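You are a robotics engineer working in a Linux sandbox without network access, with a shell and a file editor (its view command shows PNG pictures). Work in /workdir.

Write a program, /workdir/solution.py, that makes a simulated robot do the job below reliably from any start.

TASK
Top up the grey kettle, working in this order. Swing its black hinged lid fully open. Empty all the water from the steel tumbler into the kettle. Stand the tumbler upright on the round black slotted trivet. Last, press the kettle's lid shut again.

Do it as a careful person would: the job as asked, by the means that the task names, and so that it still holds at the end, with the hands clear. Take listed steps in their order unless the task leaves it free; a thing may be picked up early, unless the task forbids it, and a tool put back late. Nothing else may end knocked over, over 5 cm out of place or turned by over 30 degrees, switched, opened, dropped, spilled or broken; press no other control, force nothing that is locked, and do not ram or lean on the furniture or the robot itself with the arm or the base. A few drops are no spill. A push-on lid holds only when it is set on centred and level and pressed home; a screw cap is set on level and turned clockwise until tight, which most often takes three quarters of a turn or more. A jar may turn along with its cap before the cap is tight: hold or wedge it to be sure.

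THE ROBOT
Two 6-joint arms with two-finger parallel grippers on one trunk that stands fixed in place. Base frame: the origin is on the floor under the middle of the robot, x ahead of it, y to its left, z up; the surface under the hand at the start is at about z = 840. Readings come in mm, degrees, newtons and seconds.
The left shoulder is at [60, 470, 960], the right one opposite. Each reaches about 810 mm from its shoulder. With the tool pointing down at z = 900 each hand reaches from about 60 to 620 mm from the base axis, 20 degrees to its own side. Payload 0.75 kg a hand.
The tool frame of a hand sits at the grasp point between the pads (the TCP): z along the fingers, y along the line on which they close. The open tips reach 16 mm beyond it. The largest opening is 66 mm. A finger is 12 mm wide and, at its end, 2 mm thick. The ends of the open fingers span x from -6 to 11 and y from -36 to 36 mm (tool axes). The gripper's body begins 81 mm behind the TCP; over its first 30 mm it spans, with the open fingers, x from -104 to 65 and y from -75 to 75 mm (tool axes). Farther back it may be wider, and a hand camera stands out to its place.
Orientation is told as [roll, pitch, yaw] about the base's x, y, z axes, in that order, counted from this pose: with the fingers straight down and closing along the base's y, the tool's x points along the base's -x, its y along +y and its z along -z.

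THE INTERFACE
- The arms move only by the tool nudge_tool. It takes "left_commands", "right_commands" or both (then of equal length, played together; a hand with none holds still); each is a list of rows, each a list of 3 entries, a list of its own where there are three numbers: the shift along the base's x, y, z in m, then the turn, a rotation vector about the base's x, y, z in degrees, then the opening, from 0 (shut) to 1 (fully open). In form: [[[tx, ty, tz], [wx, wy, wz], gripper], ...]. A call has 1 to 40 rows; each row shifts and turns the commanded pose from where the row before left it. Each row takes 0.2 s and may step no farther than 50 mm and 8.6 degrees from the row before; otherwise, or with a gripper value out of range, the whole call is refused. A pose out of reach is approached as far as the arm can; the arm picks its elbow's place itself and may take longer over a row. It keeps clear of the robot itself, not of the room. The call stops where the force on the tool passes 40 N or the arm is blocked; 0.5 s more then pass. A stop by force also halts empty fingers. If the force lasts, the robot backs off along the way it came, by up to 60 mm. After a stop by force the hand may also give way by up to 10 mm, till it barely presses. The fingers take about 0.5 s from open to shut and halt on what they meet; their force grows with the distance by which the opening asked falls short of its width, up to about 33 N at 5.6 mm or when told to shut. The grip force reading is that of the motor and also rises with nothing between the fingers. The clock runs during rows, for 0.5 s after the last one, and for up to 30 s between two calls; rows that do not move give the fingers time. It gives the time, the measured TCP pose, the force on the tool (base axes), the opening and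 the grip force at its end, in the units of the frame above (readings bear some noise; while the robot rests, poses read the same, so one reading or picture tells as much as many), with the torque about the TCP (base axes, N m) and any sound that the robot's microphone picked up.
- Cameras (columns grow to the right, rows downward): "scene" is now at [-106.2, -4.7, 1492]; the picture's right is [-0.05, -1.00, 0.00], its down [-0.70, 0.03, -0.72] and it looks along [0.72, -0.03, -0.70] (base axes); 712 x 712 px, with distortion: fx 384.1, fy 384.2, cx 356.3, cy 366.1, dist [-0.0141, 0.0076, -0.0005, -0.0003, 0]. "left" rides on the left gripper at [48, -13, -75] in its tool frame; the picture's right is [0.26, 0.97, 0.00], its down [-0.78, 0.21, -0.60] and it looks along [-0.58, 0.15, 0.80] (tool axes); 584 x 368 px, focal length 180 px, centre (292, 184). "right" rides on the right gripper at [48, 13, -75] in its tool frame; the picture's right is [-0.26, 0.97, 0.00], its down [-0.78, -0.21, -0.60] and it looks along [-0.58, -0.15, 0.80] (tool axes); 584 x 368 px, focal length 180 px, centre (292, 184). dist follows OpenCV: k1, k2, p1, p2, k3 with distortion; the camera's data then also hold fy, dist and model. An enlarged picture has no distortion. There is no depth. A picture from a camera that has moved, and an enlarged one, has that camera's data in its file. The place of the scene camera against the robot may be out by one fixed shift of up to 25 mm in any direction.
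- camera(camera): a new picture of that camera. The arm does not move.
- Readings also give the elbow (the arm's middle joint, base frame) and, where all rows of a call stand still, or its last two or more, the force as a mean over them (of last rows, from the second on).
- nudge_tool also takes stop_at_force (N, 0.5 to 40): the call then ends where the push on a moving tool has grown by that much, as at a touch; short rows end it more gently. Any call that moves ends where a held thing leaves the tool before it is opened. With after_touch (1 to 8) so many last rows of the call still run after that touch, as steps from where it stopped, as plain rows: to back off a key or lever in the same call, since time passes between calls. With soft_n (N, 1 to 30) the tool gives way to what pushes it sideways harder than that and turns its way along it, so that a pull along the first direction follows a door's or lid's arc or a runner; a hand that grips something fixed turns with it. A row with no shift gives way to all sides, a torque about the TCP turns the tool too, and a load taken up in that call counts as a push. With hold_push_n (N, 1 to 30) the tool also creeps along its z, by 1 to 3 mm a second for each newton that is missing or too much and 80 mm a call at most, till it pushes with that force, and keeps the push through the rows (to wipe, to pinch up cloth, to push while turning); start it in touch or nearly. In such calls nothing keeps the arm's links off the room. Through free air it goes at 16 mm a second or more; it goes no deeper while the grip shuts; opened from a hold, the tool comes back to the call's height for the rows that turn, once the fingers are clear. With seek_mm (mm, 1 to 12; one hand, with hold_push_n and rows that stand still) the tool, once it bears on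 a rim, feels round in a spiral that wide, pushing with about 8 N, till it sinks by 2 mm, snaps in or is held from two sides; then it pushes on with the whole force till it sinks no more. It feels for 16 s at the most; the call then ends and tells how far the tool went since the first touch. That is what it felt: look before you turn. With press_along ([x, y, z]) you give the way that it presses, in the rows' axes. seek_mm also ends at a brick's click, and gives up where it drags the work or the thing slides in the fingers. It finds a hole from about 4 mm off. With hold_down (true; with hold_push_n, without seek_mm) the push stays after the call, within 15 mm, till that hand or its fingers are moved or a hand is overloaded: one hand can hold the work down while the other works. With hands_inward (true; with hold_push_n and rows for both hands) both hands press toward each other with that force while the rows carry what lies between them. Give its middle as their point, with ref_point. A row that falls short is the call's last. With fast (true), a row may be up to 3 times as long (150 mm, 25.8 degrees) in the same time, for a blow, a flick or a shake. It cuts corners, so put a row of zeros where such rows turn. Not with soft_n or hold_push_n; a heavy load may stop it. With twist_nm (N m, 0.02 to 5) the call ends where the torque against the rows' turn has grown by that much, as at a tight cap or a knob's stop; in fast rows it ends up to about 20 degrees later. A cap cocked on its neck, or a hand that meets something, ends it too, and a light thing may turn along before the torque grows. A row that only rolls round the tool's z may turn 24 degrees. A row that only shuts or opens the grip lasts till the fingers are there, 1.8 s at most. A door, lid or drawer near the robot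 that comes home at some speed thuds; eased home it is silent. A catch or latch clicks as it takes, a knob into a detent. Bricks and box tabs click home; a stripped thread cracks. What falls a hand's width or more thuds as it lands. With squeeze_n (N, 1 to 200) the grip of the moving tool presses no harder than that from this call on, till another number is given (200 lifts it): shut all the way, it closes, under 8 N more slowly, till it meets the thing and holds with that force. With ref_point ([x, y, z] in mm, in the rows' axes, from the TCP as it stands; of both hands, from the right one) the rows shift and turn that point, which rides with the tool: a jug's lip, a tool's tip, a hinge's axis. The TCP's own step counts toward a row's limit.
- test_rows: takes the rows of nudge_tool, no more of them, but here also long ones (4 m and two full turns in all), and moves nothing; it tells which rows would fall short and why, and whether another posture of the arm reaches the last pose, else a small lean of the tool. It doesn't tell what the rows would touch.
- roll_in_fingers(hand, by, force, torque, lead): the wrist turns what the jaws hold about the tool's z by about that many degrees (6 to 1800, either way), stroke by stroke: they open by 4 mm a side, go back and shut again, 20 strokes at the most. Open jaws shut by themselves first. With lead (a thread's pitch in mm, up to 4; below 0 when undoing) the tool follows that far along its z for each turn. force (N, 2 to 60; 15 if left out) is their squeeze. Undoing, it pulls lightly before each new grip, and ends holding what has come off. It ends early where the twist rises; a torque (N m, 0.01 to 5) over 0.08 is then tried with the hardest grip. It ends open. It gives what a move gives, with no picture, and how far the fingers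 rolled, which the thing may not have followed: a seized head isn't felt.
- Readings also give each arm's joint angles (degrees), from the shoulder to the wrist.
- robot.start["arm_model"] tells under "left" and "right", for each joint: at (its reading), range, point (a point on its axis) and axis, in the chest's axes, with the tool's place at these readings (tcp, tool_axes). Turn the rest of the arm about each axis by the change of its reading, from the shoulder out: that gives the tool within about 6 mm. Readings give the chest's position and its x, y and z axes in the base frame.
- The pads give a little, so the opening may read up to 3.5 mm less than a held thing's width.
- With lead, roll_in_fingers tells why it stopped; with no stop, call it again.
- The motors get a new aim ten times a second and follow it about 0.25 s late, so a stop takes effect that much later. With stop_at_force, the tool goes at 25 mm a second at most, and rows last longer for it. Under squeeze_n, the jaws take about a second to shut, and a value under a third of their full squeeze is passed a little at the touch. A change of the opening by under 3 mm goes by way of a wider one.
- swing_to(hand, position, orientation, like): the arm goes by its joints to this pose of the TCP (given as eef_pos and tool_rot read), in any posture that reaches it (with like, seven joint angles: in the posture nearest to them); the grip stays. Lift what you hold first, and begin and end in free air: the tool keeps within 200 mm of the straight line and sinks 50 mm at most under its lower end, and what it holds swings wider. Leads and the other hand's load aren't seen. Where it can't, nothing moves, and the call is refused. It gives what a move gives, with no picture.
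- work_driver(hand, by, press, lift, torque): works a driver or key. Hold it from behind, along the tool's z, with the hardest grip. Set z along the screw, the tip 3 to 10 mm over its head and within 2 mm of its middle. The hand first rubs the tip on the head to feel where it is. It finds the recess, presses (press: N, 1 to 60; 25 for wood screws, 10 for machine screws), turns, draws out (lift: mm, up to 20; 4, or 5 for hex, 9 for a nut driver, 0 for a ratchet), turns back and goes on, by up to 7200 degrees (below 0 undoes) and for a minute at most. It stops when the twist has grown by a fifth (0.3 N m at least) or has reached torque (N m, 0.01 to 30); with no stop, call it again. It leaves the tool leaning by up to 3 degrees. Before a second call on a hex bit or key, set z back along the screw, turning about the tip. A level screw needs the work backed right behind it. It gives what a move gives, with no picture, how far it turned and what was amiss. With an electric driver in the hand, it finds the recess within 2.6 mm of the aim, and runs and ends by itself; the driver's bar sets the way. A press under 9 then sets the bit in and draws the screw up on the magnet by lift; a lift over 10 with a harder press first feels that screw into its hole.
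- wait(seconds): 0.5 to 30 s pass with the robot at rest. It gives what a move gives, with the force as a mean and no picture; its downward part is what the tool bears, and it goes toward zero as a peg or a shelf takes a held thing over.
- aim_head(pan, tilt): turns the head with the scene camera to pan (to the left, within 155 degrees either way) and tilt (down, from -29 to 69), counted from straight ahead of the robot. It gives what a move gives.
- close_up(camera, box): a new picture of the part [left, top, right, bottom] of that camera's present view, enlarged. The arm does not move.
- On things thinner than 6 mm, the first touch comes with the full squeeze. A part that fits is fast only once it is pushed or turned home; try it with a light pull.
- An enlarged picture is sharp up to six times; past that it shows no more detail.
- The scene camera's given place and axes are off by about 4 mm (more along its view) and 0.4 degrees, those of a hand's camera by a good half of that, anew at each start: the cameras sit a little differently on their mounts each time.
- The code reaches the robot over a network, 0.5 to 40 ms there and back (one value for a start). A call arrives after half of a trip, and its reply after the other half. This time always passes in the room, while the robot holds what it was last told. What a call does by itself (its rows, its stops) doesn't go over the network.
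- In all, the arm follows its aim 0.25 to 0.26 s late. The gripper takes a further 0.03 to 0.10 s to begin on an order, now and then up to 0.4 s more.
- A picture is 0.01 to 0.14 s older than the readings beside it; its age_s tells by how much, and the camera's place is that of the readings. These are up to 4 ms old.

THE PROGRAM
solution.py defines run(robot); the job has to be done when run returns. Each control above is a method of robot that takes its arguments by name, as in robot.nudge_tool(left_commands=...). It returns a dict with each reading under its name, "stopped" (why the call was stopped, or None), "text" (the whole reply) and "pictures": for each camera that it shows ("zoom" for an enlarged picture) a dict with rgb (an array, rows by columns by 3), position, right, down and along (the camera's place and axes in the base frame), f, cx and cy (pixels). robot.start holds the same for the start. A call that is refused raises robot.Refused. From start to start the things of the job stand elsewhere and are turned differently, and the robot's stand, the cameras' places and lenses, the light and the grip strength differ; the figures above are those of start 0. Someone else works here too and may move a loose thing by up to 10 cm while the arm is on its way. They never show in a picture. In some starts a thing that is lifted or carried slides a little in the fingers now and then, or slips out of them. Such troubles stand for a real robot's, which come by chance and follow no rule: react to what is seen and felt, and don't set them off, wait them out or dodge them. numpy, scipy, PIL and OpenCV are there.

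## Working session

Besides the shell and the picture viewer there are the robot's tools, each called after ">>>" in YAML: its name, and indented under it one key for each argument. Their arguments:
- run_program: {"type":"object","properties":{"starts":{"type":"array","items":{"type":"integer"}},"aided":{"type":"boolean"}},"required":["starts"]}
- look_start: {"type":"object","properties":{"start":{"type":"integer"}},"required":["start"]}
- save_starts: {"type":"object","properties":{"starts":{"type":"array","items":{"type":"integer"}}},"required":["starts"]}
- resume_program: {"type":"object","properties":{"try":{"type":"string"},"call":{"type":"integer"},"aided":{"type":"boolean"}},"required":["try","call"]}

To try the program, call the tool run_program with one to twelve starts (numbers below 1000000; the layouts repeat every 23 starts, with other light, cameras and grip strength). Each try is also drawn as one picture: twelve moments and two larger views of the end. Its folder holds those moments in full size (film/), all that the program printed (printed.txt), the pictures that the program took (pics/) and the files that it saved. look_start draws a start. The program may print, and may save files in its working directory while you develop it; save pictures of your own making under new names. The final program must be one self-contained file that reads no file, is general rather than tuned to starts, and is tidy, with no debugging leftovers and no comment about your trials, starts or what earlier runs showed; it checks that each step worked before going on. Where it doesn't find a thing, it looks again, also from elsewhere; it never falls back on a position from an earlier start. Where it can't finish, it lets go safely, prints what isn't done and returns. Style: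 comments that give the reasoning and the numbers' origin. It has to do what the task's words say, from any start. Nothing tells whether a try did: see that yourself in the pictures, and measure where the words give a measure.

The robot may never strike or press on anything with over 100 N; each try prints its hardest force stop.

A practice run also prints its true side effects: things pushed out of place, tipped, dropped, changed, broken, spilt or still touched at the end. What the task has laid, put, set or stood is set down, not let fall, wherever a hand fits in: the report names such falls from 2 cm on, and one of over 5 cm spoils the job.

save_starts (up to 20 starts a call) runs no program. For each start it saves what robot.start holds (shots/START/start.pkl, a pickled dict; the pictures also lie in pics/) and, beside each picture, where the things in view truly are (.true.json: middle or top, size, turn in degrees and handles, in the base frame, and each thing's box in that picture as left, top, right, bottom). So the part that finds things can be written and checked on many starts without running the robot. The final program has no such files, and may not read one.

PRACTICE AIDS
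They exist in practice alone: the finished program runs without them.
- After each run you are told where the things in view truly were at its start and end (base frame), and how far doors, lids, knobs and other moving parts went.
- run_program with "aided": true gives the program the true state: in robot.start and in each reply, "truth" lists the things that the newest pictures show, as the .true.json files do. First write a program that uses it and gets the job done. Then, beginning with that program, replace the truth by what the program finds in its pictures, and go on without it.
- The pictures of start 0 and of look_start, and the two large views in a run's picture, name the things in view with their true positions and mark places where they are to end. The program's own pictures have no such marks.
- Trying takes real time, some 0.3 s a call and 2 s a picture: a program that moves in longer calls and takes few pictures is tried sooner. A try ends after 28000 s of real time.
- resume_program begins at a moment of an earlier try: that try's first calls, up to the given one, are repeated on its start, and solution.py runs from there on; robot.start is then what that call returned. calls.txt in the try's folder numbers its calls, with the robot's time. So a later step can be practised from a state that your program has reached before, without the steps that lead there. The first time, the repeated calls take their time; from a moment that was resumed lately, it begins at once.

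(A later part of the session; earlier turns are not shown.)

```bash
cd /workdir && cat src/50_plans.py
```

```text
# ------------------------------------------------------------------ plans
# A plan is chosen from many candidate paths at once. Their poses are arrays whose first axis
# runs along the path and whose second runs over the candidates.

def strain(q):
    """How ill a joint path suits the arm; infinite where it cannot be followed.

    A stretched arm is the least exact, a folded one comes near its own base, and a roll that
    races ahead of the other joints tells of a path close by the wrist's singular posture.
    """
    step = abs(np.diff(q, axis=0)).max((0, -1), initial=0)
    cost = ((np.maximum(65 - q[..., 2].min(0), 0) / 15) ** 2
            + (np.maximum(q[..., 2].max(0) - 145, 0) / 10) ** 2
            + (np.maximum(step - 8, 0) / 6) ** 2)
    return np.where(in_range(q).all(0) & (step < 22), cost, np.inf)


def best(cost, spare):
    """The index and total cost of the best candidate that has room, or (None, inf).

    spare(indices) gives how many mm those candidates have beyond what they need. That is the
    slow part, so it is asked in order of cost until no better candidate can follow.
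    """
    order = np.argsort(cost)[:np.isfinite(cost).sum()]
    winner, lowest = None, np.inf
    for first in range(0, len(order), 20):
        some = order[first:first + 20]
        if cost[some[0]] >= lowest:
            break
        room = spare(some)
        total = np.where(room > 0, cost[some] + (np.maximum(12 - room, 0) / 6) ** 2, np.inf)
        if total.min() < lowest:
            winner, lowest = some[total.argmin()], total.min()
    return winner, lowest


def gap(arm, q, body, things, floor=COUNTER):
    """The least distance along each joint path from the forearm, and from the body (points
    in tool axes), to the things and to the floor."""
    elbow, wrist, tcp, tool = arm.links(q)
    hand = placed(body, tcp, tool)
    forearm = np.stack([wrist + share * (elbow - wrist) for share in (0, 0.15, 0.3, 0.5, 0.7)], -2)
    least = hand[..., 2].min((0, -1)) - floor
    for thing in things:
        least = np.minimum(least, thing.distance(hand).min((0, -1)))
        least = np.minimum(least, thing.distance(forearm).min((0, -1)) - 40)
    return least


def free_path(arm, goal, body, things):
    """Postures that lead from where the arm is to the goal with room for the body, or None.

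    The way is straight in the joints if that is clear. Else, near one end or both, the arm is
    drawn up and back, and swung aside at the waist.
    """
    options = np.split(np.array(choices(*[[0, 0.3], [0, 0.3, 0.6, 1], [0, -12, 12]] * 2)), 2)
    vias = []
    for here, there, (share, rise, aside) in zip((arm.q, goal), (goal, arm.q), options):
        via = here + share[:, None] * (there - here)
        via[:, 0] += aside
        via[:, 1:3] += rise[:, None] * ([-28, 85] - via[:, 1:3])
        vias.append(via)
    q = finer([arm.q + 0 * vias[0], *vias, goal + 0 * vias[0]], 10)
    length = norm(np.diff(arm.links(q)[2], axis=0)).sum(0) + abs(np.diff(q, axis=0)).max(-1).sum(0)
    # The moving arm strays by up to 15 mm. Next to its ends the way may have less room.
    ends = [min(22, gap(arm, end[None, None], body, things)[0] - 5) for end in (arm.q, goal)]
    parts = (slice(0, 5), ends[0]), (slice(5, -5), 22), (slice(-5, None), ends[1])
    index, _ = best(length / 100 + options[0][0] + options[1][0], lambda some: np.min(
        [gap(arm, q[part, some], body, things) - needed for part, needed in parts], 0))
    return None if index is None else q[10::10, index]


class KnobPinch:
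    """A pinch on the lid's knob that rides with the lid between shut and open.

    In the lid's axes the fingers close level, along the heading `turn`, and the tool leans
    by `lean` about that line. A rigid pinch leaves the light kettle at rest, so the lean
    changes on the way, by `swivel`, only where the arm could not follow otherwise.
    """

    POINT = np.array([3.0, 0, 6])           # the middle of the pads, in tool axes
    WIDTH = 46.0                            # opening that leaves 11 mm on each side of the knob
    BACK = 60.0                             # how far off the hand waits

    def __init__(self, arm, turn, lean, swivel, cost=0.0):
        self.arm, self.turn, self.lean, self.swivel, self.cost = arm, turn, lean, swivel, cost

    def pose(self, kettle, lid, back=0.0):
        lean = self.lean + self.swivel * lid / kettle.OPEN
        tool = kettle.lid_axes(lid) @ rot_z(self.turn) @ rot_y(180 + lean)
        return kettle.on_lid(kettle.KNOB, lid) - apply(tool, self.POINT + vec(0, 0, back)), tool

    def lid_at(self, kettle, tcp):
        """The lid's angle at which the pinch is nearest to this TCP."""
        lids = np.arange(0, kettle.OPEN + 0.1, 0.5)
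        return lids[norm(self.pose(kettle, lids)[0] - tcp).argmin()]

    @classmethod
    def plan(cls, arm, kettle, closing):
        lids = np.r_[0, 0, np.linspace(0, kettle.OPEN + 2, 16), [kettle.OPEN] * 2]
        backs = np.r_[cls.BACK, cls.BACK / 2, np.zeros(16), cls.BACK / 2, cls.BACK]
        lids, backs = [column[::-1 if closing else 1, None] for column in (lids, backs)]
        turn, lean, end = choices(np.arange(0, 360, 10), *[np.arange(-80, 81, 10)] * 2)
        tcps, tools = cls(arm, turn, lean, end - lean).pose(kettle, lids, backs)
        # A swivel about any line but the hinge's twists the kettle as well.
        twist = abs(end - lean) / 25 * (1 + abs(sin(turn))) + (lean / 72) ** 6 + (end / 72) ** 6
        body = hand_points(cls.WIDTH)

        def spare(some):
            points = placed(body, tcps[:, some], tools[:, some])
            to_lid = [kettle.to_lid(at, lid, knob=False) for at, lid in zip(points, lids[:, 0])]
            # The fingers are meant to come near the lid; the rest keeps farther off.
            room = np.minimum(to_lid, kettle.to_body(points)) - np.where(body[:, 2] > -60, -6, 5)
            return np.where(np.min(to_lid, (0, 2)) > 0, room.min((0, 2)), 0)

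        index, cost = best(strain(arm.joint_path(tcps, tools)) + twist, spare)
        return None if index is None else cls(arm, turn[index], lean[index], (end - lean)[index], cost)


class FingerLift:
    """Works the lid with the lower of the open fingers, where the hinge is on the far side
    and the knob swings out of reach.

    The finger dips into the spout, gets its pad under the lid's front edge and lifts. To shut
    the lid, the upper finger draws its top edge forward, and it comes down on the lower one.
    """

    # Waypoints: the lid's angle, the lower fingertip's x and z on the lid, the tool's pitch
    # and the opening. The pad is steep in the spout, which is only 34 mm long.
    OPENS = dict(
        near=[[0, 50, 260, 62, 66], [0, 47, 212, 62, 66], [0, 47, 184, 62, 66]],
        swing=[[0, 47, 184, 62, 66], [0, 37, 184, 62, 66], [5, 35, 184, 52, 66],
               [10, 32, 186, 42, 66], [20, 24, 190, 30, 66], [30, 20, 192, 25, 66],
               [45, 20, 192, 22, 66], [60, 20, 192, 18, 66], [78, 20, 192, 15, 66]],
        off=[[82, 20, 192, 15, 66], [82, 20, 140, 15, 66]])
    SHUTS = dict(
        near=[[82, 80, 160, 50, 42], [82, 40, 180, 50, 42], [82, 10, 182, 50, 42]],
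        swing=[[82, 10, 182, 50, 42], [76, 3, 182, 50, 42], [68, 3, 182, 50, 42],
               [60, 10, 186, 45, 42], [45, 18, 190, 35, 42], [35, 20, 192, 28, 66],
               [20, 26, 190, 32, 66], [12, 33, 187, 42, 66], [6, 37, 186, 52, 66]],
        off=[[6, 37, 186, 52, 66], [3, 50, 192, 58, 66], [0, 56, 260, 62, 66]])

    def __init__(self, arm, side, turn, swerve, cost=0.0):
        self.arm, self.side, self.turn, self.swerve, self.cost = arm, side, turn, swerve, cost

    def pose(self, kettle, table):
        """The tool heads for the hinge, but for `turn` at first and `swerve` more when open."""
        lid, x, z, pitch, opening = np.moveaxis(table, -1, 0)
        heading = kettle.heading + 180 + self.turn + self.swerve * lid / kettle.OPEN
        tool = rot_z(heading) @ rot_y(90 + pitch) @ rot_z(90 * self.side)
        tip = vec(3, -self.side * opening / 2, 16)
        return kettle.on_lid(vec(x, 0, z), lid) - apply(tool, tip), tool

    @classmethod
    def plan(cls, arm, kettle, closing):
        table = finer(np.vstack(list((cls.SHUTS if closing else cls.OPENS).values())), 2)[:, None]
        side, turn, swerve = choices([-1, 1], [-20, -10, 0, 10, 20], np.arange(-30, 31, 10))
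        q = arm.joint_path(*cls(arm, side, turn, swerve).pose(kettle, table))
        # Its margins are smaller than those of a pinch on the knob, so it counts as dearer.
        cost = strain(q) + 3.5 + (turn / 15) ** 2 + ((turn + swerve) / 35) ** 2
        index = cost.argmin()
        return cls(arm, side[index], turn[index], swerve[index], cost[index]) if cost[index] < np.inf else None


class Press:
    """The shut fingertips on top of the lid's knob."""

    TOP = Kettle.KNOB + 10 * UP
    WAIT = 45.0                             # how high over it the hand waits

    def __init__(self, arm, pitch, slant, cost=0.0):
        self.arm, self.pitch, self.slant, self.cost = arm, pitch, slant, cost

    def pose(self, kettle, up):
        tool = self.arm.axes(kettle.place, self.pitch + 0.0 * up, self.slant)
        # What touches is the lowest corner of the tips.
        return kettle.world(self.TOP) + vec(0, 0, up) - apply(tool, [8, 0, 16]), tool

    @classmethod
    def plan(cls, arm, kettle):
        pitch, slant = choices(np.arange(25, 86, 10), [-30, -15, 0, 15, 30])
        q = arm.joint_path(*cls(arm, pitch, slant).pose(kettle, np.array([[cls.WAIT], [20], [-8]])))
        cost = strain(q) + ((85 - pitch) / 50) ** 2 + (slant / 30) ** 2
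        index, cost = best(cost, lambda some: gap(arm, q[:, some], np.vstack(HAND_PARTS), [kettle]) - 8)
        return None if index is None else cls(arm, pitch[index], slant[index], cost)


class Hold:
    """How the tumbler sits in the fingers: its foot and its axes, in the tool's axes.

    It tapers from 76 to 55 mm and the hand opens 66 mm, so it is taken from the side and low
    down. The tool is pitched so that the hand camera under it clears the counter.
    """

    PITCH, HEIGHT, DEPTH = 28.0, 31.0, 7.0  # the TCP is this high and this far past the axis

    def __init__(self, foot=None, axes=None):
        self.axes = rot_y(90 + self.PITCH).T if axes is None else axes
        self.foot = self.axes @ [-self.DEPTH, 0, -self.HEIGHT] if foot is None else foot

    def pose(self, foot, axes):
        """The hand's pose that gives the tumbler this one."""
        tool = axes @ self.axes.T
        return foot - apply(tool, self.foot), tool

    def tumbler(self, tcp, tool):
        return tcp + apply(tool, self.foot), tool @ self.axes

    def body(self):
        return np.vstack([hand_points(60), placed(Tumbler.points(), self.foot, self.axes)])


def bearing(arm, point):
    return atan2(point[..., 1] - arm.base[1], point[..., 0] - arm.base[0])


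class Stand:
    """The hand's way to and from a tumbler that stands at a place, along a heading."""

    # Waypoints: how far back along the heading and how far up.
    SIDEWAYS = np.array([[85.0, 70], [70, 0], [35, 0], [0, 0]])
    LIFT = 55.0

    def __init__(self, arm, place, heading, cost=0.0):
        self.arm, self.place, self.heading, self.cost = arm, place, heading, cost

    def pose(self, hold, back, up):
        axes = rot_z(self.heading + 0.0 * (back + up))
        return hold.pose(self.place + apply(axes, vec(-back, 0, up)), axes)

    def away(self, hold):
        """The poses from above the place down to it and away from the tumbler."""
        return self.pose(hold, *np.vstack([[0, self.LIFT], self.SIDEWAYS[::-1]]).T)

    def lifted(self, hold):
        """The joint readings after picking up."""
        back, up = finer(np.vstack([self.SIDEWAYS, [0, self.LIFT]]), 3).T
        return self.arm.joint_path(*self.pose(hold, back, up))[-1]

    @classmethod
    def plans(cls, arm, place, hold, things):
        """The ways that have room among the things, best first."""
        back, up = finer(np.vstack([cls.SIDEWAYS, [0, cls.LIFT]]), 3).T[..., None]
        slant = np.r_[0.0, np.outer(np.arange(12, 90, 12), [-1, 1]).ravel()]
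        heading = bearing(arm, place) + slant
        q = arm.joint_path(*cls(arm, place, heading).pose(hold, back, up))
        room = gap(arm, q, hand_points(OPENING), things, floor=-np.inf) - 6
        cost = strain(q) + (slant / 45) ** 2 + (np.maximum(25 - room, 0) / 12) ** 2
        cost[room < 0] = np.inf
        return [cls(arm, place, heading[i], cost[i]) for i in np.argsort(cost) if cost[i] < np.inf]


@functools.cache
def headroom(margin=19, cell=4, half=65):
    """For each cell round an open kettle, the height from which on a point keeps the margin
    from it. The margin covers 5 mm of calibration error and 10 mm of sag."""
    kettle, cells = Kettle(0, 0, 0, Kettle.OPEN), cell * np.arange(-half, half + 1)
    heights = np.full((len(cells),) * 2, float(margin))
    for z in range(margin, 340, 3):
        heights[kettle.distance(vec(cells[:, None], cells, COUNTER + z)) < margin] = z + 3

    def lookup(points):
        i, j = np.moveaxis(np.clip(points[..., :2] / cell + half + 0.5, 0, 2 * half).astype(int), -1, 0)
        return heights[i, j]

    return lookup


class Pour:
    """Tips the tumbler over the kettle, as low as the rim and the open lid allow.

    The hand heads along `heading` at first and the tumbler tips toward `way`; both turn by
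    `drift` as it tips. From the first drop on, the stream's middle stays at the point `aim`.
    The half-full tumbler starts to pour at 55 degrees and is empty before 100.
    """

    TILTS = np.array([0.0, 12, 24, 35, 45, 54, 63, 72, 81, 90, 99, 108])
    FLOWING = 45.0
    # The middle of what the open lid leaves free, and places up to 18 mm from the axis.
    AIMS = np.array([[6.0, 0, 0], [20, 0, 0], [13, 14, 0], [13, -14, 0], [0, 18, 0], [0, -18, 0]])

    def __init__(self, arm, heading, way, drift, aim, heights=None, cost=0.0):
        self.arm, self.heading, self.way, self.drift = arm, heading, way, drift
        self.aim, self.heights, self.cost = aim, heights, cost

    def tumbler(self, kettle, tilt, height):
        """The tumbler's foot and axes at this tilt, with its lip so high above the rim."""
        way = rot_z(self.way + self.drift * tilt / self.TILTS[-1])
        # The stream is thrown 22 mm in a fall of 80 mm, and the last drops fall straight.
        short = apply(way, vec(1.2 * np.sqrt(height), 0, 0))
        # Before the water flows the tumbler keeps nearer to the arm, which saves reach.
        back = vec(45 * np.maximum(1 - tilt / self.FLOWING, 0), 0, 0)
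        lip = (kettle.world(self.aim + vec(0, 0, kettle.RIM + height)) - short
               - apply(rot_z(bearing(self.arm, kettle.place)), back))
        tipped = way @ rot_y(tilt)
        return (lip - apply(tipped, [Tumbler.RIM_RADIUS, 0, Tumbler.HEIGHT]),
                tipped @ rot_z(self.heading - self.way))

    def poses(self, kettle, hold, tilts):
        return hold.pose(*self.tumbler(kettle, tilts, np.interp(tilts, self.TILTS, self.heights)))

    @classmethod
    def plans(cls, arm, kettle, hold):
        """The best few ways to pour with this arm, best first."""
        slant, aside, side, drift, aim = choices(np.arange(-60, 61, 10), np.arange(45, 121, 15),
                                                 [-1, 1], [-25, 0, 25], range(len(cls.AIMS)))
        heading = bearing(arm, kettle.place) + slant
        every = cls(arm, heading, heading + side * aside, drift, cls.AIMS[aim.astype(int)])
        # Only those are worked out that the arm can follow at a usual height.
        tilts, body = cls.TILTS[:, None], hold.body()
        usual = np.interp(tilts, [0, 54, 108], [120, 50, 35])
        kept = strain(arm.joint_path(*hold.pose(*every.tumbler(kettle, tilts, usual)))) < np.inf
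        kept |= strain(arm.joint_path(*hold.pose(*every.tumbler(kettle, tilts, usual + 100)))) < np.inf
        slant, aside, drift, aim = slant[kept], aside[kept], drift[kept], aim[kept]
        every = cls(arm, every.heading[kept], every.way[kept], drift, every.aim[kept])
        heights = np.empty((len(tilts), kept.sum()))
        for row, tilt in zip(heights, tilts):
            tcps, tools = hold.pose(*every.tumbler(kettle, tilt, 60.0))
            points = placed(body, (tcps - kettle.place) @ kettle.axes, kettle.axes.T @ tools)
            row[:] = np.maximum(60 + (headroom()(points) - points[..., 2]).max(-1), 25)
        # The height changes by 1.6 mm a degree at most, which is about that of tipping in place.
        heights = (heights - 1.6 * abs(tilts - tilts.T)[..., None]).max(1)
        q = arm.joint_path(*hold.pose(*every.tumbler(kettle, tilts, heights)))
        fall = heights[5:10].mean(0)
        # Tipped sideways the tumbler lies on one finger; tipped forward it may swivel.
        cost = (strain(q) + (fall / 70) ** 2 + (slant / 60) ** 2 + cos(aside) ** 2
                + (drift / 40) ** 2 + 0.8 * (aim > 0))
        plans = []
        while len(plans) < 3:
            i, total = best(cost, lambda some: gap(arm, q[:, some], body, [kettle]) - 5)
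            if i is None:
                break
            plans.append(cls(arm, every.heading[i], every.way[i], drift[i], every.aim[i], heights[:, i], total))
            cost[(abs(slant - slant[i]) < 15) & (abs(wrap(every.way - every.way[i])) < 60)] = np.inf
        return plans


def level_path(arm, q, hold, onward, things):
    """A joint path from q that carries the tumbler upright to the first of the hand's poses
    `onward`, in a posture from which the rest of them can be followed. Gives it and its cost.

    The tumbler swings about the arm's waist, higher than the dishes on the counter. The
    hand's slant against the arm changes early or late, so as to get round or squarely
    through the wrist's straight posture.
    """
    def polar(tcp, tool):
        foot, axes = hold.tumbler(tcp, tool)
        turn = bearing(arm, foot)
        return np.array([turn, norm((foot - arm.base)[:2]), foot[2],
                         wrap(atan2(axes[1, 0], axes[0, 0]) - turn)])

    start, end = polar(*arm.links(q)[2:]), polar(onward[0][0], onward[1][0])
    high, far = max(start[2], end[2], COUNTER + 130), max(start[1], end[1])
    slants = [start[3], 0, end[3]]
    z, radius, first, last, early, late = choices(
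        [COUNTER + 130, high, high + 60], [min(start[1], end[1]), far, min(far, 480)],
        slants, slants, [0, 1], [0, 1])
    way = [start, [*start[:3], np.where(early, first, start[3])], [start[0], radius, z, first],
           [end[0], radius, z, last], [*end[:3], np.where(late, last, end[3])], end]
    way = [np.stack(np.broadcast_arrays(*point, z)[:4], -1) for point in way]
    turn, radius, z, slant = np.moveaxis(finer(way, 14), -1, 0)
    feet = vec(arm.base[0] + radius * cos(turn), arm.base[1] + radius * sin(turn), z)
    paths = arm.joint_path(*hold.pose(feet, rot_z(turn + slant)), near=q)
    rest = arm.joint_path(*[np.repeat(part[:, None], paths.shape[1], 1) for part in onward], near=paths[-1])
    length = norm(np.diff(feet, axis=0)).sum(0) + 3 * abs(np.diff(slant, axis=0)).sum(0)
    cost = strain(paths) + length / 400 + np.where(strain(rest) < np.inf, 0, np.inf)
    body = hold.body()
    # Next to its ends the way cannot have more room than they have.
    needed = min(25, *[gap(arm, paths[i][None, :1], body, things)[0] - 6 for i in (0, -1)])
    index, cost = best(cost, lambda some: 2 * (gap(arm, paths[::2, some], body, things) - needed))
    return (None if index is None else paths[:, index]), cost
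```

```bash
cd /workdir && cat src/80_job.py; cat dev/mk.sh dev/devkit.py dev/stub.py
```

```text
# ------------------------------------------------------------------ the job

def cheapest(plans, what):
    plans = [plan for plan in plans if plan]
    if not plans:
        raise Trouble("neither arm can " + what)
    return min(plans, key=lambda plan: plan.cost)


class Job:
    # The left arm's postures for the calibration. They turn every joint far both ways, and
    # show the hand camera much of the counter from above the things on it.
    POSTURES = np.array([[-27.0, -8, 82, 0, 106, 0], [-57, -4, 79, 0, 71, 60],
                         [-57, -4, 79, 0, 71, -60], [-35, -44, 141, 0, 49, 0],
                         [-26, -36, 124, -137, -48, -115], [7, -6, 106, -97, 66, -104],
                         [7, 29, 52, -70, 113, -12], [8, 9, 76, 7, 55, 148],
                         [-44, 18, 51, 72, 103, 140], [-62, 12, 59, 138, -58, 86],
                         [2, -5, 100, 105, -83, 128]])

    def __init__(self, robot):
        self.robot = robot
        self.arms = [Arm(robot, side) for side in SIDES]
        self.calibration = Calibration(self.arms)
        self.eyes = Eyes(robot, self.arms, self.calibration)
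        self.kettle = self.tumbler = self.trivet = None
        self.holder = self.hold = None      # the arm that has the tumbler, and how
        self.full = True

    # -- looking

    def things(self):
        return [self.kettle, self.trivet] + ([] if self.holder else [self.tumbler])

    def look(self):
        """Find all the things anew, with the empty hands out of the way."""
        self.park()
        self.kettle = self.eyes.find_kettle()
        self.trivet = self.eyes.find_trivet()
        if not self.holder:
            self.tumbler = self.eyes.find_tumbler()

    def confirm(self, name):
        """See that a thing is still where it was planned for; someone may have moved it."""
        before = getattr(self, name)
        now = self.eyes.follow(before)
        if now is None or norm(now.hull() - before.hull()).max() > 8:
            raise Setback(f"the {name} is not where it was")
        setattr(self, name, now)

    # -- moving

    def travel(self, arm, goal):
        """Go to these joint readings, round the things, with no water in the hand."""
        body = self.hold.body() if arm is self.holder else hand_points(OPENING)
        path = free_path(arm, goal, body, self.things())
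        if path is None:
            raise Setback(f"the {arm.side} arm has no free way")
        arm.swing(path)

    def park(self):
        for arm in self.arms:
            if arm is not self.holder and abs(arm.q - arm.home).max() > 3:
                self.travel(arm, arm.home)

    def calibrate(self):
        self.calibration.make_map(self.eyes.counter(), [thing.hull() for thing in self.things()])
        for arm in self.arms:
            for posture in self.POSTURES * ([1] * 6 if arm.side == "left" else [-1, 1, 1, -1, 1, -1]):
                path = free_path(arm, posture, hand_points(OPENING), self.things())
                if path is not None:
                    arm.swing(path)
                    arm.take(self.robot.wait(seconds=1))    # the joints creep on for a moment
                    self.calibration.sight(arm)
            self.park()
        self.calibration.solve()

    # -- the lid

    def swing_lid(self, closing):
        plans = [way.plan(arm, self.kettle, closing) for arm in self.arms
                 for way in (KnobPinch, FingerLift)]
        plan = cheapest(plans, "work the lid")
        (self.swing_by_knob if isinstance(plan, KnobPinch) else self.swing_by_edge)(plan, closing)

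    def swing_by_knob(self, pinch, closing):
        arm, lid = pinch.arm, self.kettle.lid
        arm.set_grip(pinch.WIDTH)
        self.travel(arm, arm.joints(*pinch.pose(self.kettle, lid, pinch.BACK)))
        self.confirm("kettle")
        kettle = self.kettle
        try:
            for backs, pace in (([40, 20, 15], (15, 4)), ([7, 0], (6, 4))):
                arm.move(pinch.pose(kettle, np.full(len(backs), lid), np.array(backs)), pace)
                arm.settle(*pinch.pose(kettle, lid, backs[-1]))
            # A light pinch lets the knob turn a little in it, and tugs less at the kettle.
            arm.set_grip(0, squeeze_n=6)
            if not 17 < arm.opening < 29:
                raise Setback("the fingers missed the knob")
            # The arc starts from where the hand has truly got to.
            (tcp, tool), (meant_tcp, meant_tool) = arm.pose(), pinch.pose(kettle, lid)
            shift, turn = meant_tool.T @ (tcp - meant_tcp), meant_tool.T @ tool
            stages = [np.linspace(lid, 4, 14), [0.0]] if closing else [np.linspace(lid, 78, 14), [81.0], [83.0]]
            for stage, lids in enumerate(stages):
                tcps, tools = pinch.pose(kettle, np.array(lids))
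                try:
                    arm.move((tcps + apply(tools, shift), tools @ turn), (5, 3), stage > 0)
                finally:
                    lid = pinch.lid_at(kettle, arm.pose()[0] - arm.pose()[1] @ turn.T @ shift)
        finally:
            arm.set_grip(pinch.WIDTH)
            kettle.lid = lid
            arm.move(pinch.pose(kettle, np.full(3, lid), np.array([20, 40, pinch.BACK])), (10, 4))

    def swing_by_edge(self, lift, closing):
        arm, tables = lift.arm, lift.SHUTS if closing else lift.OPENS
        near, swing, off = [np.array(table, float) for table in tables.values()]
        arm.set_grip(near[0, 4])
        self.travel(arm, arm.joints(*lift.pose(self.kettle, near[0])))
        self.confirm("kettle")
        kettle = self.kettle
        for rows, pace in ((near[:2], (15, 4)), (near[1:], (5, 3))):
            arm.move(lift.pose(kettle, finer(rows, 3)), pace)
            arm.settle(*lift.pose(kettle, rows[-1]))
        if not closing:
            swing = np.vstack([swing, swing[-1] + [4, 0, 0, 0, 0], swing[-1] + [7, 0, 0, 0, 0]])
        for rows in zip(swing, swing[1:]):
            arm.grip = rows[1][4] / OPENING
            arm.move(lift.pose(kettle, finer(rows, 2)[1:]), (4, 3), touching=True)
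        kettle.lid = off[-1, 0]
        arm.move(lift.pose(kettle, finer(off, 3)[1:]), (6, 3), touching=True)

    def open_lid(self):
        if self.kettle.lid < self.kettle.OPEN - 2.5:
            self.swing_lid(closing=False)
            self.look()
        if self.kettle.lid < self.kettle.OPEN - 2.5:
            raise Setback("the lid is not fully open")

    def shut_lid(self):
        if self.kettle.lid > 10:
            self.swing_lid(closing=True)
            self.look()
        if self.kettle.lid > 10:
            raise Setback("the lid is still open")
        press = cheapest([Press.plan(arm, self.kettle) for arm in self.arms], "press the lid")
        arm = press.arm
        arm.set_grip(0)
        self.travel(arm, arm.joints(*press.pose(self.kettle, press.WAIT)))
        self.confirm("kettle")
        try:
            pressed = self.lower(arm, lambda up: press.pose(self.kettle, up))
        finally:
            arm.move(press.pose(self.kettle, np.array([press.WAIT])), (10, 4), touching=True)
        self.look()
        if not pressed or self.kettle.lid > 3:
            raise Setback("the lid is not pressed home")

    def lower(self, arm, pose):
        """Go down through pose(up) till something bears the hand. Gives whether it does.

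        The force reading is mostly friction, so a touch shows better in the hand's staying
        behind its aim. The arm is soft: 6 mm behind is a push of about 5 N.
        """
        arm.move(pose(np.array([14.0])), (10, 4))
        arm.settle(*pose(14.0))
        for up in np.arange(6.0, -20, -4):
            arm.move(pose(np.array([up])), (5, 4), touching=True)
            if arm.pose()[0][2] - pose(up)[0][2] > 6:
                return True
        return False

    # -- the tumbler

    def stands(self, arm, place, hold):
        under = norm((place - self.trivet.place)[:2]) < Trivet.RADIUS
        return Stand.plans(arm, place, hold, [self.kettle] + ([] if under else [self.trivet]))[:4]

    def on_trivet(self):
        return self.trivet.place + Trivet.HEIGHT * UP

    def check_hold(self):
        """See that the tumbler is still in the hand, and how it sits there."""
        arm = self.holder
        if not 44 < arm.opening < 64:
            self.holder, arm.load = None, 0.0
            raise Setback("the tumbler is not in the hand")
        self.hold = self.eyes.in_hand(arm, self.hold)

    def pick_up(self, stand):
        arm, hold = stand.arm, Hold()
        arm.set_grip(OPENING)
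        self.travel(arm, arm.joints(*stand.pose(hold, *stand.SIDEWAYS[0])))
        self.confirm("tumbler")
        stand.place = self.tumbler.place
        try:
            arm.move(stand.pose(hold, np.array([78, 70]), np.array([35, 4])), (15, 4))
            arm.settle(*stand.pose(hold, 70, 0))
            self.confirm("tumbler")
            stand.place = self.tumbler.place
            arm.move(stand.pose(hold, np.array([60, 50, 42]), 0), (8, 4))
            arm.settle(*stand.pose(hold, 42, 0))
            arm.move(stand.pose(hold, np.array([30, 15, 0]), 0), (5, 4))
            arm.set_grip(0, squeeze_n=30)
            self.holder, self.hold, arm.load = arm, hold, 0.2 if self.full else 0.08
            if 44 < arm.opening < 64:
                arm.move(stand.pose(hold, 0, np.array([15, 35, stand.LIFT])), (6, 4))
            self.check_hold()
        except Setback:
            if not self.holder or not 44 < arm.opening < 64:
                self.let_go(stand, hold)
            raise

    def let_go(self, stand, hold):
        arm, self.holder = stand.arm, None
        arm.relax()
        arm.set_grip(OPENING)
        arm.load = 0.0
        arm.move(stand.pose(hold, np.array([20, 45, 70, 85]), np.array([0, 0, 5, 70])), (8, 4))

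    def carry(self, onward):
        arm = self.holder
        path, _ = level_path(arm, arm.q, self.hold, onward, self.things())
        if path is not None:
            arm.follow(path, (20, 4))
        elif self.full:
            raise Setback("there is no level way for the tumbler")
        else:
            self.travel(arm, arm.joints(onward[0][0], onward[1][0]))
        self.check_hold()

    def put_down(self, stand):
        arm = self.holder
        self.carry(stand.away(self.hold))
        if stand.place[2] > COUNTER:
            self.confirm("trivet")
            stand.place = self.on_trivet()
        if not self.lower(arm, lambda up: stand.pose(self.hold, 0, up)):
            arm.move(stand.pose(self.hold, 0, np.array([stand.LIFT])), (10, 4))
            raise Setback("nothing bears the tumbler")
        self.tumbler = Tumbler(*stand.place)
        self.let_go(stand, self.hold)

    def route(self, uses, onward):
        """The cheapest of the uses that the tumbler can be brought to, with the way to pick it
        up for that (None if it is in the hand). onward(use, hold) gives a use's poses."""
        hold = self.hold if self.holder else Hold()
        pairs = [(use.cost, None, use) for use in uses if use.arm is self.holder]
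        for arm in [] if self.holder else self.arms:
            pairs += [(stand.cost + use.cost, stand, use)
                      for stand in self.stands(arm, self.tumbler.place, hold)
                      for use in uses if use.arm is arm]
        winner, lowest = None, np.inf
        for cost, stand, use in sorted(pairs, key=lambda pair: pair[0]):
            if cost + 1 >= lowest:
                break
            q = stand.lifted(hold) if stand else use.arm.q
            if self.full:
                cost += level_path(use.arm, q, hold, onward(use, hold), [self.kettle, self.trivet])[1]
            if cost < lowest:
                winner, lowest = (stand, use), cost
        return winner

    def pass_over(self, taker):
        """Stand the tumbler on bare counter where the other arm can take it."""
        giver, = [arm for arm in self.arms if arm is not taker]
        hold, uses = self.hold if self.holder else Hold(), []
        for place in self.eyes.bare_places([self.kettle, self.trivet]):
            takes = self.stands(taker, place, Hold())
            for stand in self.stands(giver, place, hold)[:2] if takes else []:
                stand.cost += takes[0].cost
                uses.append(stand)
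        route = self.route(sorted(uses, key=lambda use: use.cost)[:8], Stand.away)
        if not route:
            raise Trouble("there is no place to pass the tumbler to the other arm")
        if route[0]:
            self.pick_up(route[0])
        self.put_down(route[1])
        self.look()

    def fetch(self, plans, onward):
        """Get the tumbler into a hand that can do one of plans(arm, hold). Gives that plan."""
        for _ in range(2):
            uses = [use for arm in self.arms
                    for use in plans(arm, self.hold if arm is self.holder else Hold())]
            route = self.route(uses, onward)
            if route and route[0]:
                self.pick_up(route[0])
                route = self.route(plans(self.holder, self.hold), onward)
            if route:
                return route[1]
            self.pass_over(cheapest(uses, "bring the tumbler there").arm)
        raise Setback("the tumbler could not be fetched")

    def empty_tumbler(self):
        def plans(arm, hold):
            pours = Pour.plans(arm, self.kettle, hold)
            # An arm that cannot reach the trivet afterwards has to pass the tumbler on.
            puts = [stand.cost for stand in self.stands(arm, self.on_trivet(), hold)]
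            for pour in pours:
                pour.cost += min(puts + [4])
            return pours

        def onward(pour, hold):
            return pour.poses(self.kettle, hold, pour.TILTS)

        self.open_lid()
        pour = self.fetch(plans, onward)
        arm = self.holder
        self.carry(onward(pour, self.hold))
        self.confirm("kettle")

        def tip(start, end, pace):
            arm.move(pour.poses(self.kettle, self.hold, np.linspace(start, end, 12)), pace)

        tip(0, pour.FLOWING, (12, 4))
        arm.settle(*pour.poses(self.kettle, self.hold, pour.FLOWING), within=2)
        self.check_hold()
        tip(pour.FLOWING, 75, (6, 1.6))
        arm.load = 0.12
        tip(75, pour.TILTS[-1], (8, 2))
        arm.load = 0.08
        arm.take(self.robot.wait(seconds=2))
        self.check_hold()
        self.full = False
        tip(pour.TILTS[-1], 0, (20, 6))

    def stand_tumbler(self):
        def stands():
            return (not self.holder and self.tumbler.place[2] > COUNTER
                    and norm((self.tumbler.place - self.trivet.place)[:2]) < 30)

        if not stands():
            self.put_down(self.fetch(lambda arm, hold: self.stands(arm, self.on_trivet(), hold), Stand.away))
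            self.look()
        if not stands():
            raise Setback("the tumbler does not stand on the trivet")

    def do(self, step):
        """Do a step, and after a setback look again and try anew."""
        for _ in range(5):
            try:
                return step()
            except Setback as setback:
                print("Trying again:", setback)
                self.look()
        raise Trouble("too many setbacks")


def run(robot):
    job = Job(robot)
    job.look()
    job.calibrate()
    job.look()
    for step in (job.open_lid, job.empty_tumbler, job.stand_tumbler, job.shut_lid):
        job.do(step)
#!/bin/bash
cd /workdir; cat src/[1-58]*.py dev/devkit.py dev/stub.py > solution.py; python3 -m py_compile solution.py

# ---- development only
import pickle, sys, time
_log=open('log.txt','w') if __name__=='<run_path>' else sys.stdout
np.set_printoptions(precision=1,suppress=True,linewidth=200)
def log(*a): print(*a,file=_log,flush=True)
def zoom(robot,wide,X,half):
    c=wide.pixel(np.asarray(X,float)); h=min(half*wide.focal/wide.depth(np.asarray(X,float)),355); c=np.clip(c,h,712-h)
    r=robot.close_up(camera='scene',box=[int(c[0]-h),int(c[1]-h),int(c[0]+h),int(c[1]+h)])
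    zoom.truth=r.get('truth'); return View.of(r['pictures']['zoom'])
def truth(t):
    T={}
    for o in t: T.setdefault(o['name'],{}).update(o)
    return T
def calibrate_dev(robot,sides=SIDES,poses=None):
    arms=[Arm(robot,s) for s in SIDES]; cal=Calibration(arms); wide=View.of(robot.start['pictures']['scene']); T=truth(robot.start['truth'])
    hull=lambda c,r,top: np.vstack([ring(r,COUNTER,24),ring(r,top,24)])+[c[0],c[1],0]
    cal.make_map([zoom(robot,wide,[450,y,840],330) for y in (250,-250)],[hull(T['kettle lid']['centre'],88,1040),hull(T['steel tumbler']['centre'],45,937),hull(T['trivet']['top'],100,860)])
    for arm in arms:
        if arm.side not in sides: continue
        for x,y,z,pitch,slant,roll in poses or [(330,330,1150,90,0,0),(320,200,1170,70,25,-40),(300,100,1180,55,0,60),(300,100,1180,55,0,-60),(310,200,1170,60,-30,0),(260,330,1020,55,0,0)]:
            p=np.array([x,-arm.sign*y,z],float); st=arm.follow([arm.joints(p,arm.axes(p,pitch,-arm.sign*slant,-arm.sign*roll))],pace=(40,8))
            log(arm.side,st,arm.q,arm.pose()[0]-p,cal.sight(arm))
        arm.follow([arm.home],pace=(40,8))
    t=time.time(); log('misfit',cal.solve(),time.time()-t); log(np.round(cal.errors,2).tolist())
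    return arms,cal,wide,T
def true_kettle(T):
    l=T['kettle lid']; ax=np.array(l['axis'],float); y=T['kettle']['yaw']; h=vec(cos(y),sin(y),0); o=np.array(l['pivot'])-61.5*h
    return Kettle(o[0],o[1],y+180,l['now'])
def state(tag,arm):
    T=truth(arm.reply.get('truth') or [])
    g=lambda n,k:T.get(n,{}).get(k)
    extra={k:v for k,v in arm.reply.items() if not any(k.startswith(s) for s in('left','right','chest','head','time','text','truth','pictures')) and v is not None}
    log(tag,'t',arm.reply['time'],'tcp',arm.pose()[0],'F',arm.force,'open',arm.opening,arm.reply[arm.side+'_grasp_force'],'lid',g('kettle lid','now'),'kettle',g('kettle','centre'),g('kettle','yaw'),g('kettle','tilt'),'cup',g('steel tumbler','centre'),g('steel tumbler','tilt'),extra)

class Spy:
    """Wraps the robot: logs stops, sounds and jumps of the things."""
    def __init__(s,robot): s.robot=robot; s.start=robot.start; s.Refused=robot.Refused; s.T=truth(robot.start.get('truth') or []); s.n=0; s.last=robot.start
    def __getattr__(s,name):
        def call(**k):
            r=getattr(s.robot,name)(**k); s.n+=1; T=truth(r.get('truth') or [])
            if 'left_eef_pos' in r: s.last=r
            if r.get('stopped') or r.get('heard'): log('   !',s.n,name,r.get('stopped'),r.get('heard'),r.get('left_force'),r.get('right_force'))
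            for n in ('kettle','steel tumbler','trivet'):
                if n in T and 'centre' in T[n] and 'centre' in s.T.get(n,{}):
                    d=np.subtract(T[n]['centre'],s.T[n]['centre']); near=min(norm(np.subtract(s.last[a+'_eef_pos'],T[n]['centre'])) for a in SIDES)
                    if norm(d)>3 and not(n=='steel tumbler' and near<45): log('   ! moved',s.n,name,n,d,'yaw',s.T[n]['yaw'],T[n]['yaw'],'nearest tcp',round(near),'t',r.get('time'))
            for n in T: s.T.setdefault(n,{}).update(T[n])
            return r
        return call

# ---- truth-fed eyes that record a dataset
RECORD=[]
class Eyes:
    def __init__(s,robot,arms,cal):
        s.robot,s.arms,s.cal=robot,arms,cal; s.wide=View.of(robot.start['pictures']['scene'])
    def shot(s,tag,X,half,hold=None,arm=None,camera=None):
        if camera: s.robot.camera(camera=camera)
        else: zoom(s.robot,s.wide,X,half)
        RECORD.append(dict(tag=tag,call=s.robot.n,T=pickle.loads(pickle.dumps(s.robot.T)),errors=s.cal.errors.copy(),readings=[a.reading for a in s.arms],openings=[a.opening for a in s.arms],
            hold=hold and (hold.foot,hold.axes),arm=arm and arm.side,camera=camera))
        pickle.dump(RECORD,open('record.pkl','wb'))
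    def counter(s): return [zoom(s.robot,s.wide,[450,y,840],330) for y in (250,-250)]
    def get(s,kind):
        T=s.robot.T
        if kind is Kettle: return true_kettle(T)
        if kind is Trivet: return Trivet(*T['trivet']['top'][:2])
        c=T['steel tumbler']['centre']; return Tumbler(c[0],c[1],COUNTER if c[2]<897 else COUNTER+18)
    def find_kettle(s):
        s.shot('survey',[470,-70,900],470); k=s.get(Kettle); s.shot('find kettle',k.place+140*UP,200); return k
    def find_trivet(s): return s.get(Trivet)
    def find_tumbler(s):
        k=s.get(Tumbler); s.shot('find tumbler',k.place+50*UP,130); return k
    def follow(s,thing):
        s.shot('follow '+type(thing).__name__,thing.hull().mean(0),200 if isinstance(thing,Kettle) else 130)
        for a in s.arms:
            if abs(a.q-a.home).max()>3: s.shot('follow '+type(thing).__name__,None,None,arm=a,camera=a.side)
        return s.get(type(thing))
    def in_hand(s,arm,hold):
        f,A=hold.tumbler(*arm.pose()); s.shot('hand',f+A@[0,0,48.5],130,hold,arm); s.shot('hand',None,None,hold,arm,arm.side)
        t=s.robot.T['steel tumbler']; d=t['centre']-(f+A@[0,0,48.5]); log('   in hand: off',A.T@d,'tilt',round(acos(A[2,2]),1),t['tilt'],'open',arm.opening,'q',arm.q)
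        return hold
    def bare_places(s,things):
        g=vec(*choices(np.arange(280,441,40),np.arange(-160,161,40)),COUNTER)
        return g[np.min([t.distance(g+30*UP) for t in things],0)>75]

def traced(name):
    f=getattr(Job,name)
    def g(self,*a,**k):
        t=time.time()
        def short(x):
            if hasattr(x,'cost'): return type(x).__name__+str({k:(v.side if k=='arm' else np.round(v,1).tolist()) for k,v in vars(x).items()})
            return x if isinstance(x,(str,bool)) else ''
        log('>',name,*[short(x) for x in a],'call',self.robot.n,'t',self.robot.last['time'])
        try: r=f(self,*a,**k)
        except Exception as e:
            log('< ',name,'raised',repr(e)); raise
        T=self.robot.T; log('< ',name,short(r),'lid',T['kettle lid']['now'],'kettle',T['kettle']['centre'],T['kettle']['yaw'],T['kettle']['tilt'],'cup',T['steel tumbler']['centre'],T['steel tumbler']['tilt'],'trivet',T['trivet']['top'],'real',round(time.time()-t,1))
        return r
    setattr(Job,name,g)
for n in 'calibrate swing_by_knob swing_by_edge shut_lid lower pick_up put_down pass_over fetch empty_tumbler'.split(): traced(n)
_follow=Arm.follow
def follow(self,path,*a,**k):
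    r=_follow(self,path,*a,**k); d=self.q-path[-1]; e=self.pose()[0]-self.links(np.asarray(path[-1]))[2]
    if abs(d).max()>4 or norm(e)>10: log('   ! off the path',self.side,'q',self.q,'meant',path[-1],'tcp error',e,'call',self.robot.n)
    return r
Arm.follow=follow
_solve=Calibration.solve
def solve(self):
    n=len(self.sightings); _solve(self); log('   sightings',n,[self.count(a) for a in self.arms],'misfit',[round(float(np.median(abs(m))),2) for m in self.misfits(self.errors)],np.round(self.errors,2).tolist())
Calibration.solve=solve
_run=run
def run(robot):
    _run(Spy(robot))
```

```bash
cd /workdir && cat dev/data.py dev/off.py dev/f4.py dev/f2.py dev/mont.py dev/show.sh dev/p1.py dev/p4.py; ls runs | tr '\n' ' '; ls runs/021_start11 | head -30; tail -30 runs/021_start4/printed.txt
```

```text
exec(open('/workdir/dev/off.py').read())
from mont import mont
def true_kettle(T):
    l=T['kettle lid']; ax=np.array(l['axis'],float); y=T['kettle']['yaw']; h=vec(cos(y),sin(y),0); o=np.array(l['pivot'])-61.5*h
    return Kettle(o[0],o[1],y+180,l['now'])
def records(run):
    files=sorted(f for f in glob.glob(run+'/pics/*.png') if '/000_' not in f)
    kinds=[l.split()[-1] for l in open(run+'/calls.txt')]; calls=[i+1 for i,k in enumerate(kinds) if k in('camera','close_up')]
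    for r in pickle.load(open(run+'/record.pkl','rb')):
        r['file']=files[calls.index(r['call'])]; r['run']=run; yield r
def setup(r):
    """arms as they were, and the view with the calibrated camera"""
    cal=Calibration(arms); cal.use(r['errors'])
    for a,rd,o in zip(arms,r['readings'],r['openings']): a.reading=rd; a.q=rd[0]; a.opening=o
    if r['camera']:
        a=arms[SIDES.index(r['camera'])]; return a.true_view(loadview(r['file']),a.reading)
    return loadview(r['file'],r['errors'][:6])
def draw(v,pts,scale=1,gain=1.6,im=None,colour=(0,255,0)):
    if im is None: im=cv2.resize(cv2.convertScaleAbs(v.rgb[...,::-1],alpha=gain),None,fx=scale,fy=scale,interpolation=cv2.INTER_CUBIC)
    for p in v.pixel(np.asarray(pts))[v.depth(np.asarray(pts))>5]*scale: cv2.circle(im,(int(np.clip(p[0],-9999,9999)),int(np.clip(p[1],-9999,9999))),1,colour,-1)
    return im
import sys,glob,pickle,time
sys.path.insert(0,'/workdir/dev')
from layouts import L
exec(''.join(open(f).read() for f in sorted(glob.glob('/workdir/src/[1-8]*.py'))))
np.set_printoptions(precision=1,suppress=True,linewidth=200)
class Fake:
    start=pickle.load(open('/workdir/shots/0/start.pkl','rb'))
arms=[Arm(Fake,s) for s in SIDES]
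def lay(s):
    d=L[s]; y=d['yaw']; o=np.array(d['pivot'])-61.5*vec(cos(y),sin(y),0)
    return Kettle(o[0],o[1],y+180),Tumbler(*d['cup'][:2]),Trivet(*d['trivet'][:2])
import json
def loadview(f,err=np.zeros(6)):
    p=json.load(open(f.replace('.png','.json'))); p['rgb']=cv2.imread(f)[...,::-1].copy(); return View.of(p).moved(np.array(err,float))
def chart(v,O,ex,ey,xr,yr,s=4,step=10,gain=1.5):
    xs=np.arange(xr[0],xr[1],1/s)+.5/s; ys=np.arange(yr[1],yr[0],-1/s)-.5/s
    X=np.array(O)+xs[None,:,None]*np.array(ex)+ys[:,None,None]*np.array(ey)
    im=v.sample(cv2.convertScaleAbs(v.rgb[...,::-1],alpha=gain),X)
    for x in range(-400,400,step):
        for y in range(-400,400,step):
            u,w=int((x-xr[0])*s),int((yr[1]-y)*s); big=x%50==0 and y%50==0
            cv2.circle(im,(u,w),2 if big else 1,(0,0,255) if big else (0,255,0),-1)
            if big: cv2.putText(im,f'{x},{y}',(u+3,w-3),0,.4,(0,255,255),1)
    return im
exec(open('/workdir/dev/f1.py').read().split("if __name__=='__main__':\n  ims")[0])
def parts(arm,own):
    el,w,tcp,tool=arm.links(arm.q); P=hand_points(arm.opening); n=len(P)-len(HAND_BODY); F=P[:n]
    out=[F[F[:,1]>0],F[F[:,1]<0]]
    if not own: out+=[HAND_BODY[HAND_BODY[:,0]>-30],HAND_BODY[(abs(HAND_BODY[:,1])<29)&(HAND_BODY[:,0]<-20)]]
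    out=[placed(p*[1.1,1.05,1],tcp,tool) for p in out]
    cube=box_points((-40,40),(-40,40),(-40,40),100)
    if not own: out+=[np.vstack([w+cube,el+cube])]
    return out
ims=[]; D=[]
for run in RUNS:
    R=[r for r in records(run) if r['tag'].startswith('follow')]
    for r in R:
        v=setup(r); kind=r['tag'].split()[1]
        if kind=='Trivet': continue
        if not r['camera']:
            E=Edges(v,[p for a in arms for p in parts(a,False)])
            if kind=='Kettle': K=true_kettle(r['T']); p=fit_kettle(E,np.r_[K.place[:2],K.heading,K.lid]); C=kettle_outline(v.position,*p[:,None])
            else: p=fit_tumbler(E,r['T']['steel tumbler']['centre'][:2],COUNTER); C=tumbler_outline(v.position,vec(*p,COUNTER)[None],up([0]))
            ms=E.match(C,.6); n=sum(c.shape[1]-1 for c in C); continue
        a=arms[SIDES.index(r['camera'])]; E=Edges(v,parts(a,True))
        if kind=='Kettle': f=lambda d:[c+d.T[:,None] for c in kettle_outline(v.position-d.T,*(p[:,None]+0*d[0]))]
        else: f=lambda d:tumbler_outline(v.position,vec(*p,COUNTER)+d.T,up(d[0]))
        d=refine(lambda d,b:E.match(f(d),b)[0],np.zeros(3),[1,1,1]); C=f(d[:,None]); m=E.match(C,.6)
        print(run[8:],kind,a.side,'lid %.0f'%r['T']['kettle lid']['now'],'open %.0f'%a.opening,'scene %.2f vis %.2f'%(ms[0][0]/ms[1][0],ms[1][0]/n),'hand %.2f vis %.2f'%(m[0][0]/max(m[1][0],1),m[1][0]/n),d); D.append((kind,d,m[0][0]))
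        if len(ims)<12 and run[-2:] in('t9','20'): ims.append(show(v,C,1))
for k in('Kettle','Tumbler'): X=np.array([d for kk,d,m in D if kk==k]); print(k,np.median(X,0),np.median(abs(X-np.median(X,0)),0)*1.5)
mont(ims,'dev/a.png',3,584)
exec(open('/workdir/dev/f1.py').read().split("if __name__=='__main__':\n  ims")[0])
RUNS+=[f'runs/017_start{s}' for s in (0,1,2,3,5,6,7,10,13,14)]
items=[]
for run in RUNS:
    R=[r for r in records(run) if r['errors'].any() and not r['camera']]
    for opened in (0,1):
        r=[r for r in R if r['tag']=='find kettle' and (r['T']['kettle lid']['now']>70)==opened][0]; v=setup(r); E=Edges(v); K=true_kettle(r['T'])
        g=np.r_[K.place[:2],K.heading,K.lid]; p=fit_kettle(E,g); p[3]=g[3]; b=E.blurred(round(.8*v.focal/v.depth(K.place+100*UP),1)); E.blurred=(lambda b:lambda _:b)(b); E.field=None; v.rgb=None
        items.append([E,g,p,run])
def total(): return sum(E.match(kettle_outline(E.view.position,*p[:,None]),.6)[0][0] for E,g,p,_ in items)
for it in range(7):
    for k in G:
        if k in('rz','z0','z1'): continue
        x0=G[k]; vals=x0+np.array([-1.2,-.4,0,.4,1.2]); sc=[]
        for x in vals: G[k]=x; sc.append(total())
        G[k]=round(float(vals[np.argmax(sc)]),1)
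    for i in items:
        E,g,p,_=i; i[2]=np.r_[refine(lambda q,b:E.match(kettle_outline(E.view.position,*q,g[3]+0*q[0]),b)[0],p[:3],[.3,.3,.3]),g[3]]
    print(round(total()/len(items),1),G,flush=True)
for a,b in zip(items[::2],items[1::2]): print(a[3][5:],a[2]-a[1],b[2]-b[1],fit_kettle(a[0],a[2])[3]-a[1][3],fit_kettle(b[0],b[2])[3]-b[1][3])
import sys,cv2,numpy as np
def mont(files,out,cols=3,w=600,label=True):
    ims=[]
    for f in files:
        im=cv2.imread(f) if isinstance(f,str) else f
        s=w/im.shape[1]; im=cv2.resize(im,None,fx=s,fy=s,interpolation=cv2.INTER_AREA if s<1 else cv2.INTER_CUBIC)
        if label and isinstance(f,str): cv2.putText(im,'/'.join(f.split('/')[-3::2]),(3,14),0,0.45,(0,255,255),1)
        ims.append(im)
    rows=[]
    for i in range(0,len(ims),cols):
        r=ims[i:i+cols]; h=max(a.shape[0] for a in r)
        row=np.zeros((h,w*cols,3),np.uint8)
        for j,a in enumerate(r): row[:a.shape[0],j*w:j*w+min(w,a.shape[1])]=a[:,:w]
        rows.append(row)
    cv2.imwrite(out,np.vstack(rows))
if __name__=='__main__':
    mont(sys.argv[4:],sys.argv[1],int(sys.argv[2]),int(sys.argv[3]))
#!/bin/bash
# show.sh [cols] [width] [skip]: log of the last run and a montage of its zooms
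cd /workdir; d=$(ls -d runs/* | tail -1); echo $d; tail -n +${4:-15} $d/log.txt | cut -c1-220; python3 dev/mont.py dev/a.png ${1:-4} ${2:-400} $(ls $d/pics/*zoom.png | tail -n +${3:-3})
exec(open('/workdir/dev/off.py').read())
for s in range(23):
    K,C,T=lay(s); t=time.time(); out=''
    for closing in (0,1):
      out+=' ||'
      for arm in arms:
        g=KnobPinch.plan(arm,K,closing)
        if g:
            q=g.arm.joint_path(*g.pose(K,np.linspace(0,84,16)))
            out+=f' {g.arm.side[0]}K c{g.cost:.1f} ({g.turn:.0f},{g.lean:.0f},{g.swivel:.0f}) e{q[:,2].min():.0f}'
        g=FingerLift.plan(arm,K,closing)
        if g: out+=f' {g.arm.side[0]}F c{g.cost:.1f} ({g.side:.0f},{g.turn:.0f},{g.swerve:.0f})'
    print(s,K.heading,round(time.time()-t,1),out)
exec(open('/workdir/dev/off.py').read())
H=Hold()
for s in range(23):
    K,C,T=lay(s); K.lid=82; t=time.time(); out=''
    for arm in arms:
        S=Stand.plans(arm,C.place,H,[K,T]); P=Pour.plans(arm,K,H); D=Stand.plans(arm,T.place+18*UP,H,[K])
        sl=lambda p:wrap(p.heading-bearing(arm,p.place))
        out+=f' | {arm.side[0]} '+(f'pick {S[0].cost:.1f} s{sl(S[0]):.0f}' if S else 'pick -')
        if P:
            p=P[0]; on=p.poses(K,H,p.TILTS); q=arm.joint_path(*on)
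            out+=f' pour {p.cost:.1f} s{wrap(p.heading-bearing(arm,K.place)):.0f} a{p.way-p.heading:.0f} d{p.drift:.0f} aim{p.aim[0]:.0f},{p.aim[1]:.0f} h{p.heights[5]:.0f}-{p.heights[9]:.0f} e{q[:,2].min():.0f}'
        else: out+=' pour -'
        out+=(f' put {D[0].cost:.1f} s{sl(D[0]):.0f}' if D else ' put -')
        if S and P:
            q=arm.joints(*S[0].pose(H,0,55)); p,c=level_path(arm,q,H,on,[K,T]); out+=f' carry {c:.1f}'
            if p is not None and D:
                p,c=level_path(arm,p[-1],H,D[0].pose(H,np.array([0,0,35,70,85.]),np.array([55,0,0,0,70.])),[K,T]); out+=f' {c:.1f}'
    print(s,round(time.time()-t,1),out)
003_start0 003_start15 003_start19 004_start0 004_start15 004_start19 005_start0 006_start0 007_start0 007_start3 008_start0 008_start5 009_start0 009_start1 010_start0 011_start0 012_start0 013_start11 014_start4 015_start4 016_start0 016_start8 017_start0 017_start1 017_start10 017_start11 017_start13 017_start14 017_start2 017_start3 017_start5 017_start6 017_start7 017_start9 018_start10 019_start11 019_start2 019_start6 019_start9 020_start11 020_start2 020_start6 020_start9 021_start11 021_start12 021_start15 021_start16 021_start17 021_start18 021_start19 021_start20 021_start21 021_start22 021_start4 021_start9 calls.txt
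film
film.png
log.txt
pics
printed.txt
record.pkl
solution.py
Trying again: the left arm cannot swing there (it found no way there; nothing moved)
Trying again: the left arm cannot swing there (it found no way there; nothing moved)
Trying again: the left arm cannot swing there (it found no way there; nothing moved)
Trying again: the left arm cannot swing there (it found no way there; nothing moved)
Trying again: the left arm cannot swing there (it found no way there; nothing moved)
Traceback (most recent call last):
  File "solution.py", line 1520, in run
    _run(Spy(robot))
    ~~~~^^^^^^^^^^^^
  File "solution.py", line 1406, in run
    job.do(step)
    ~~~~~~^^^^^^
  File "solution.py", line 1397, in do
    raise Trouble("too many setbacks")
<run_path>.Trouble: too many setbacks
```

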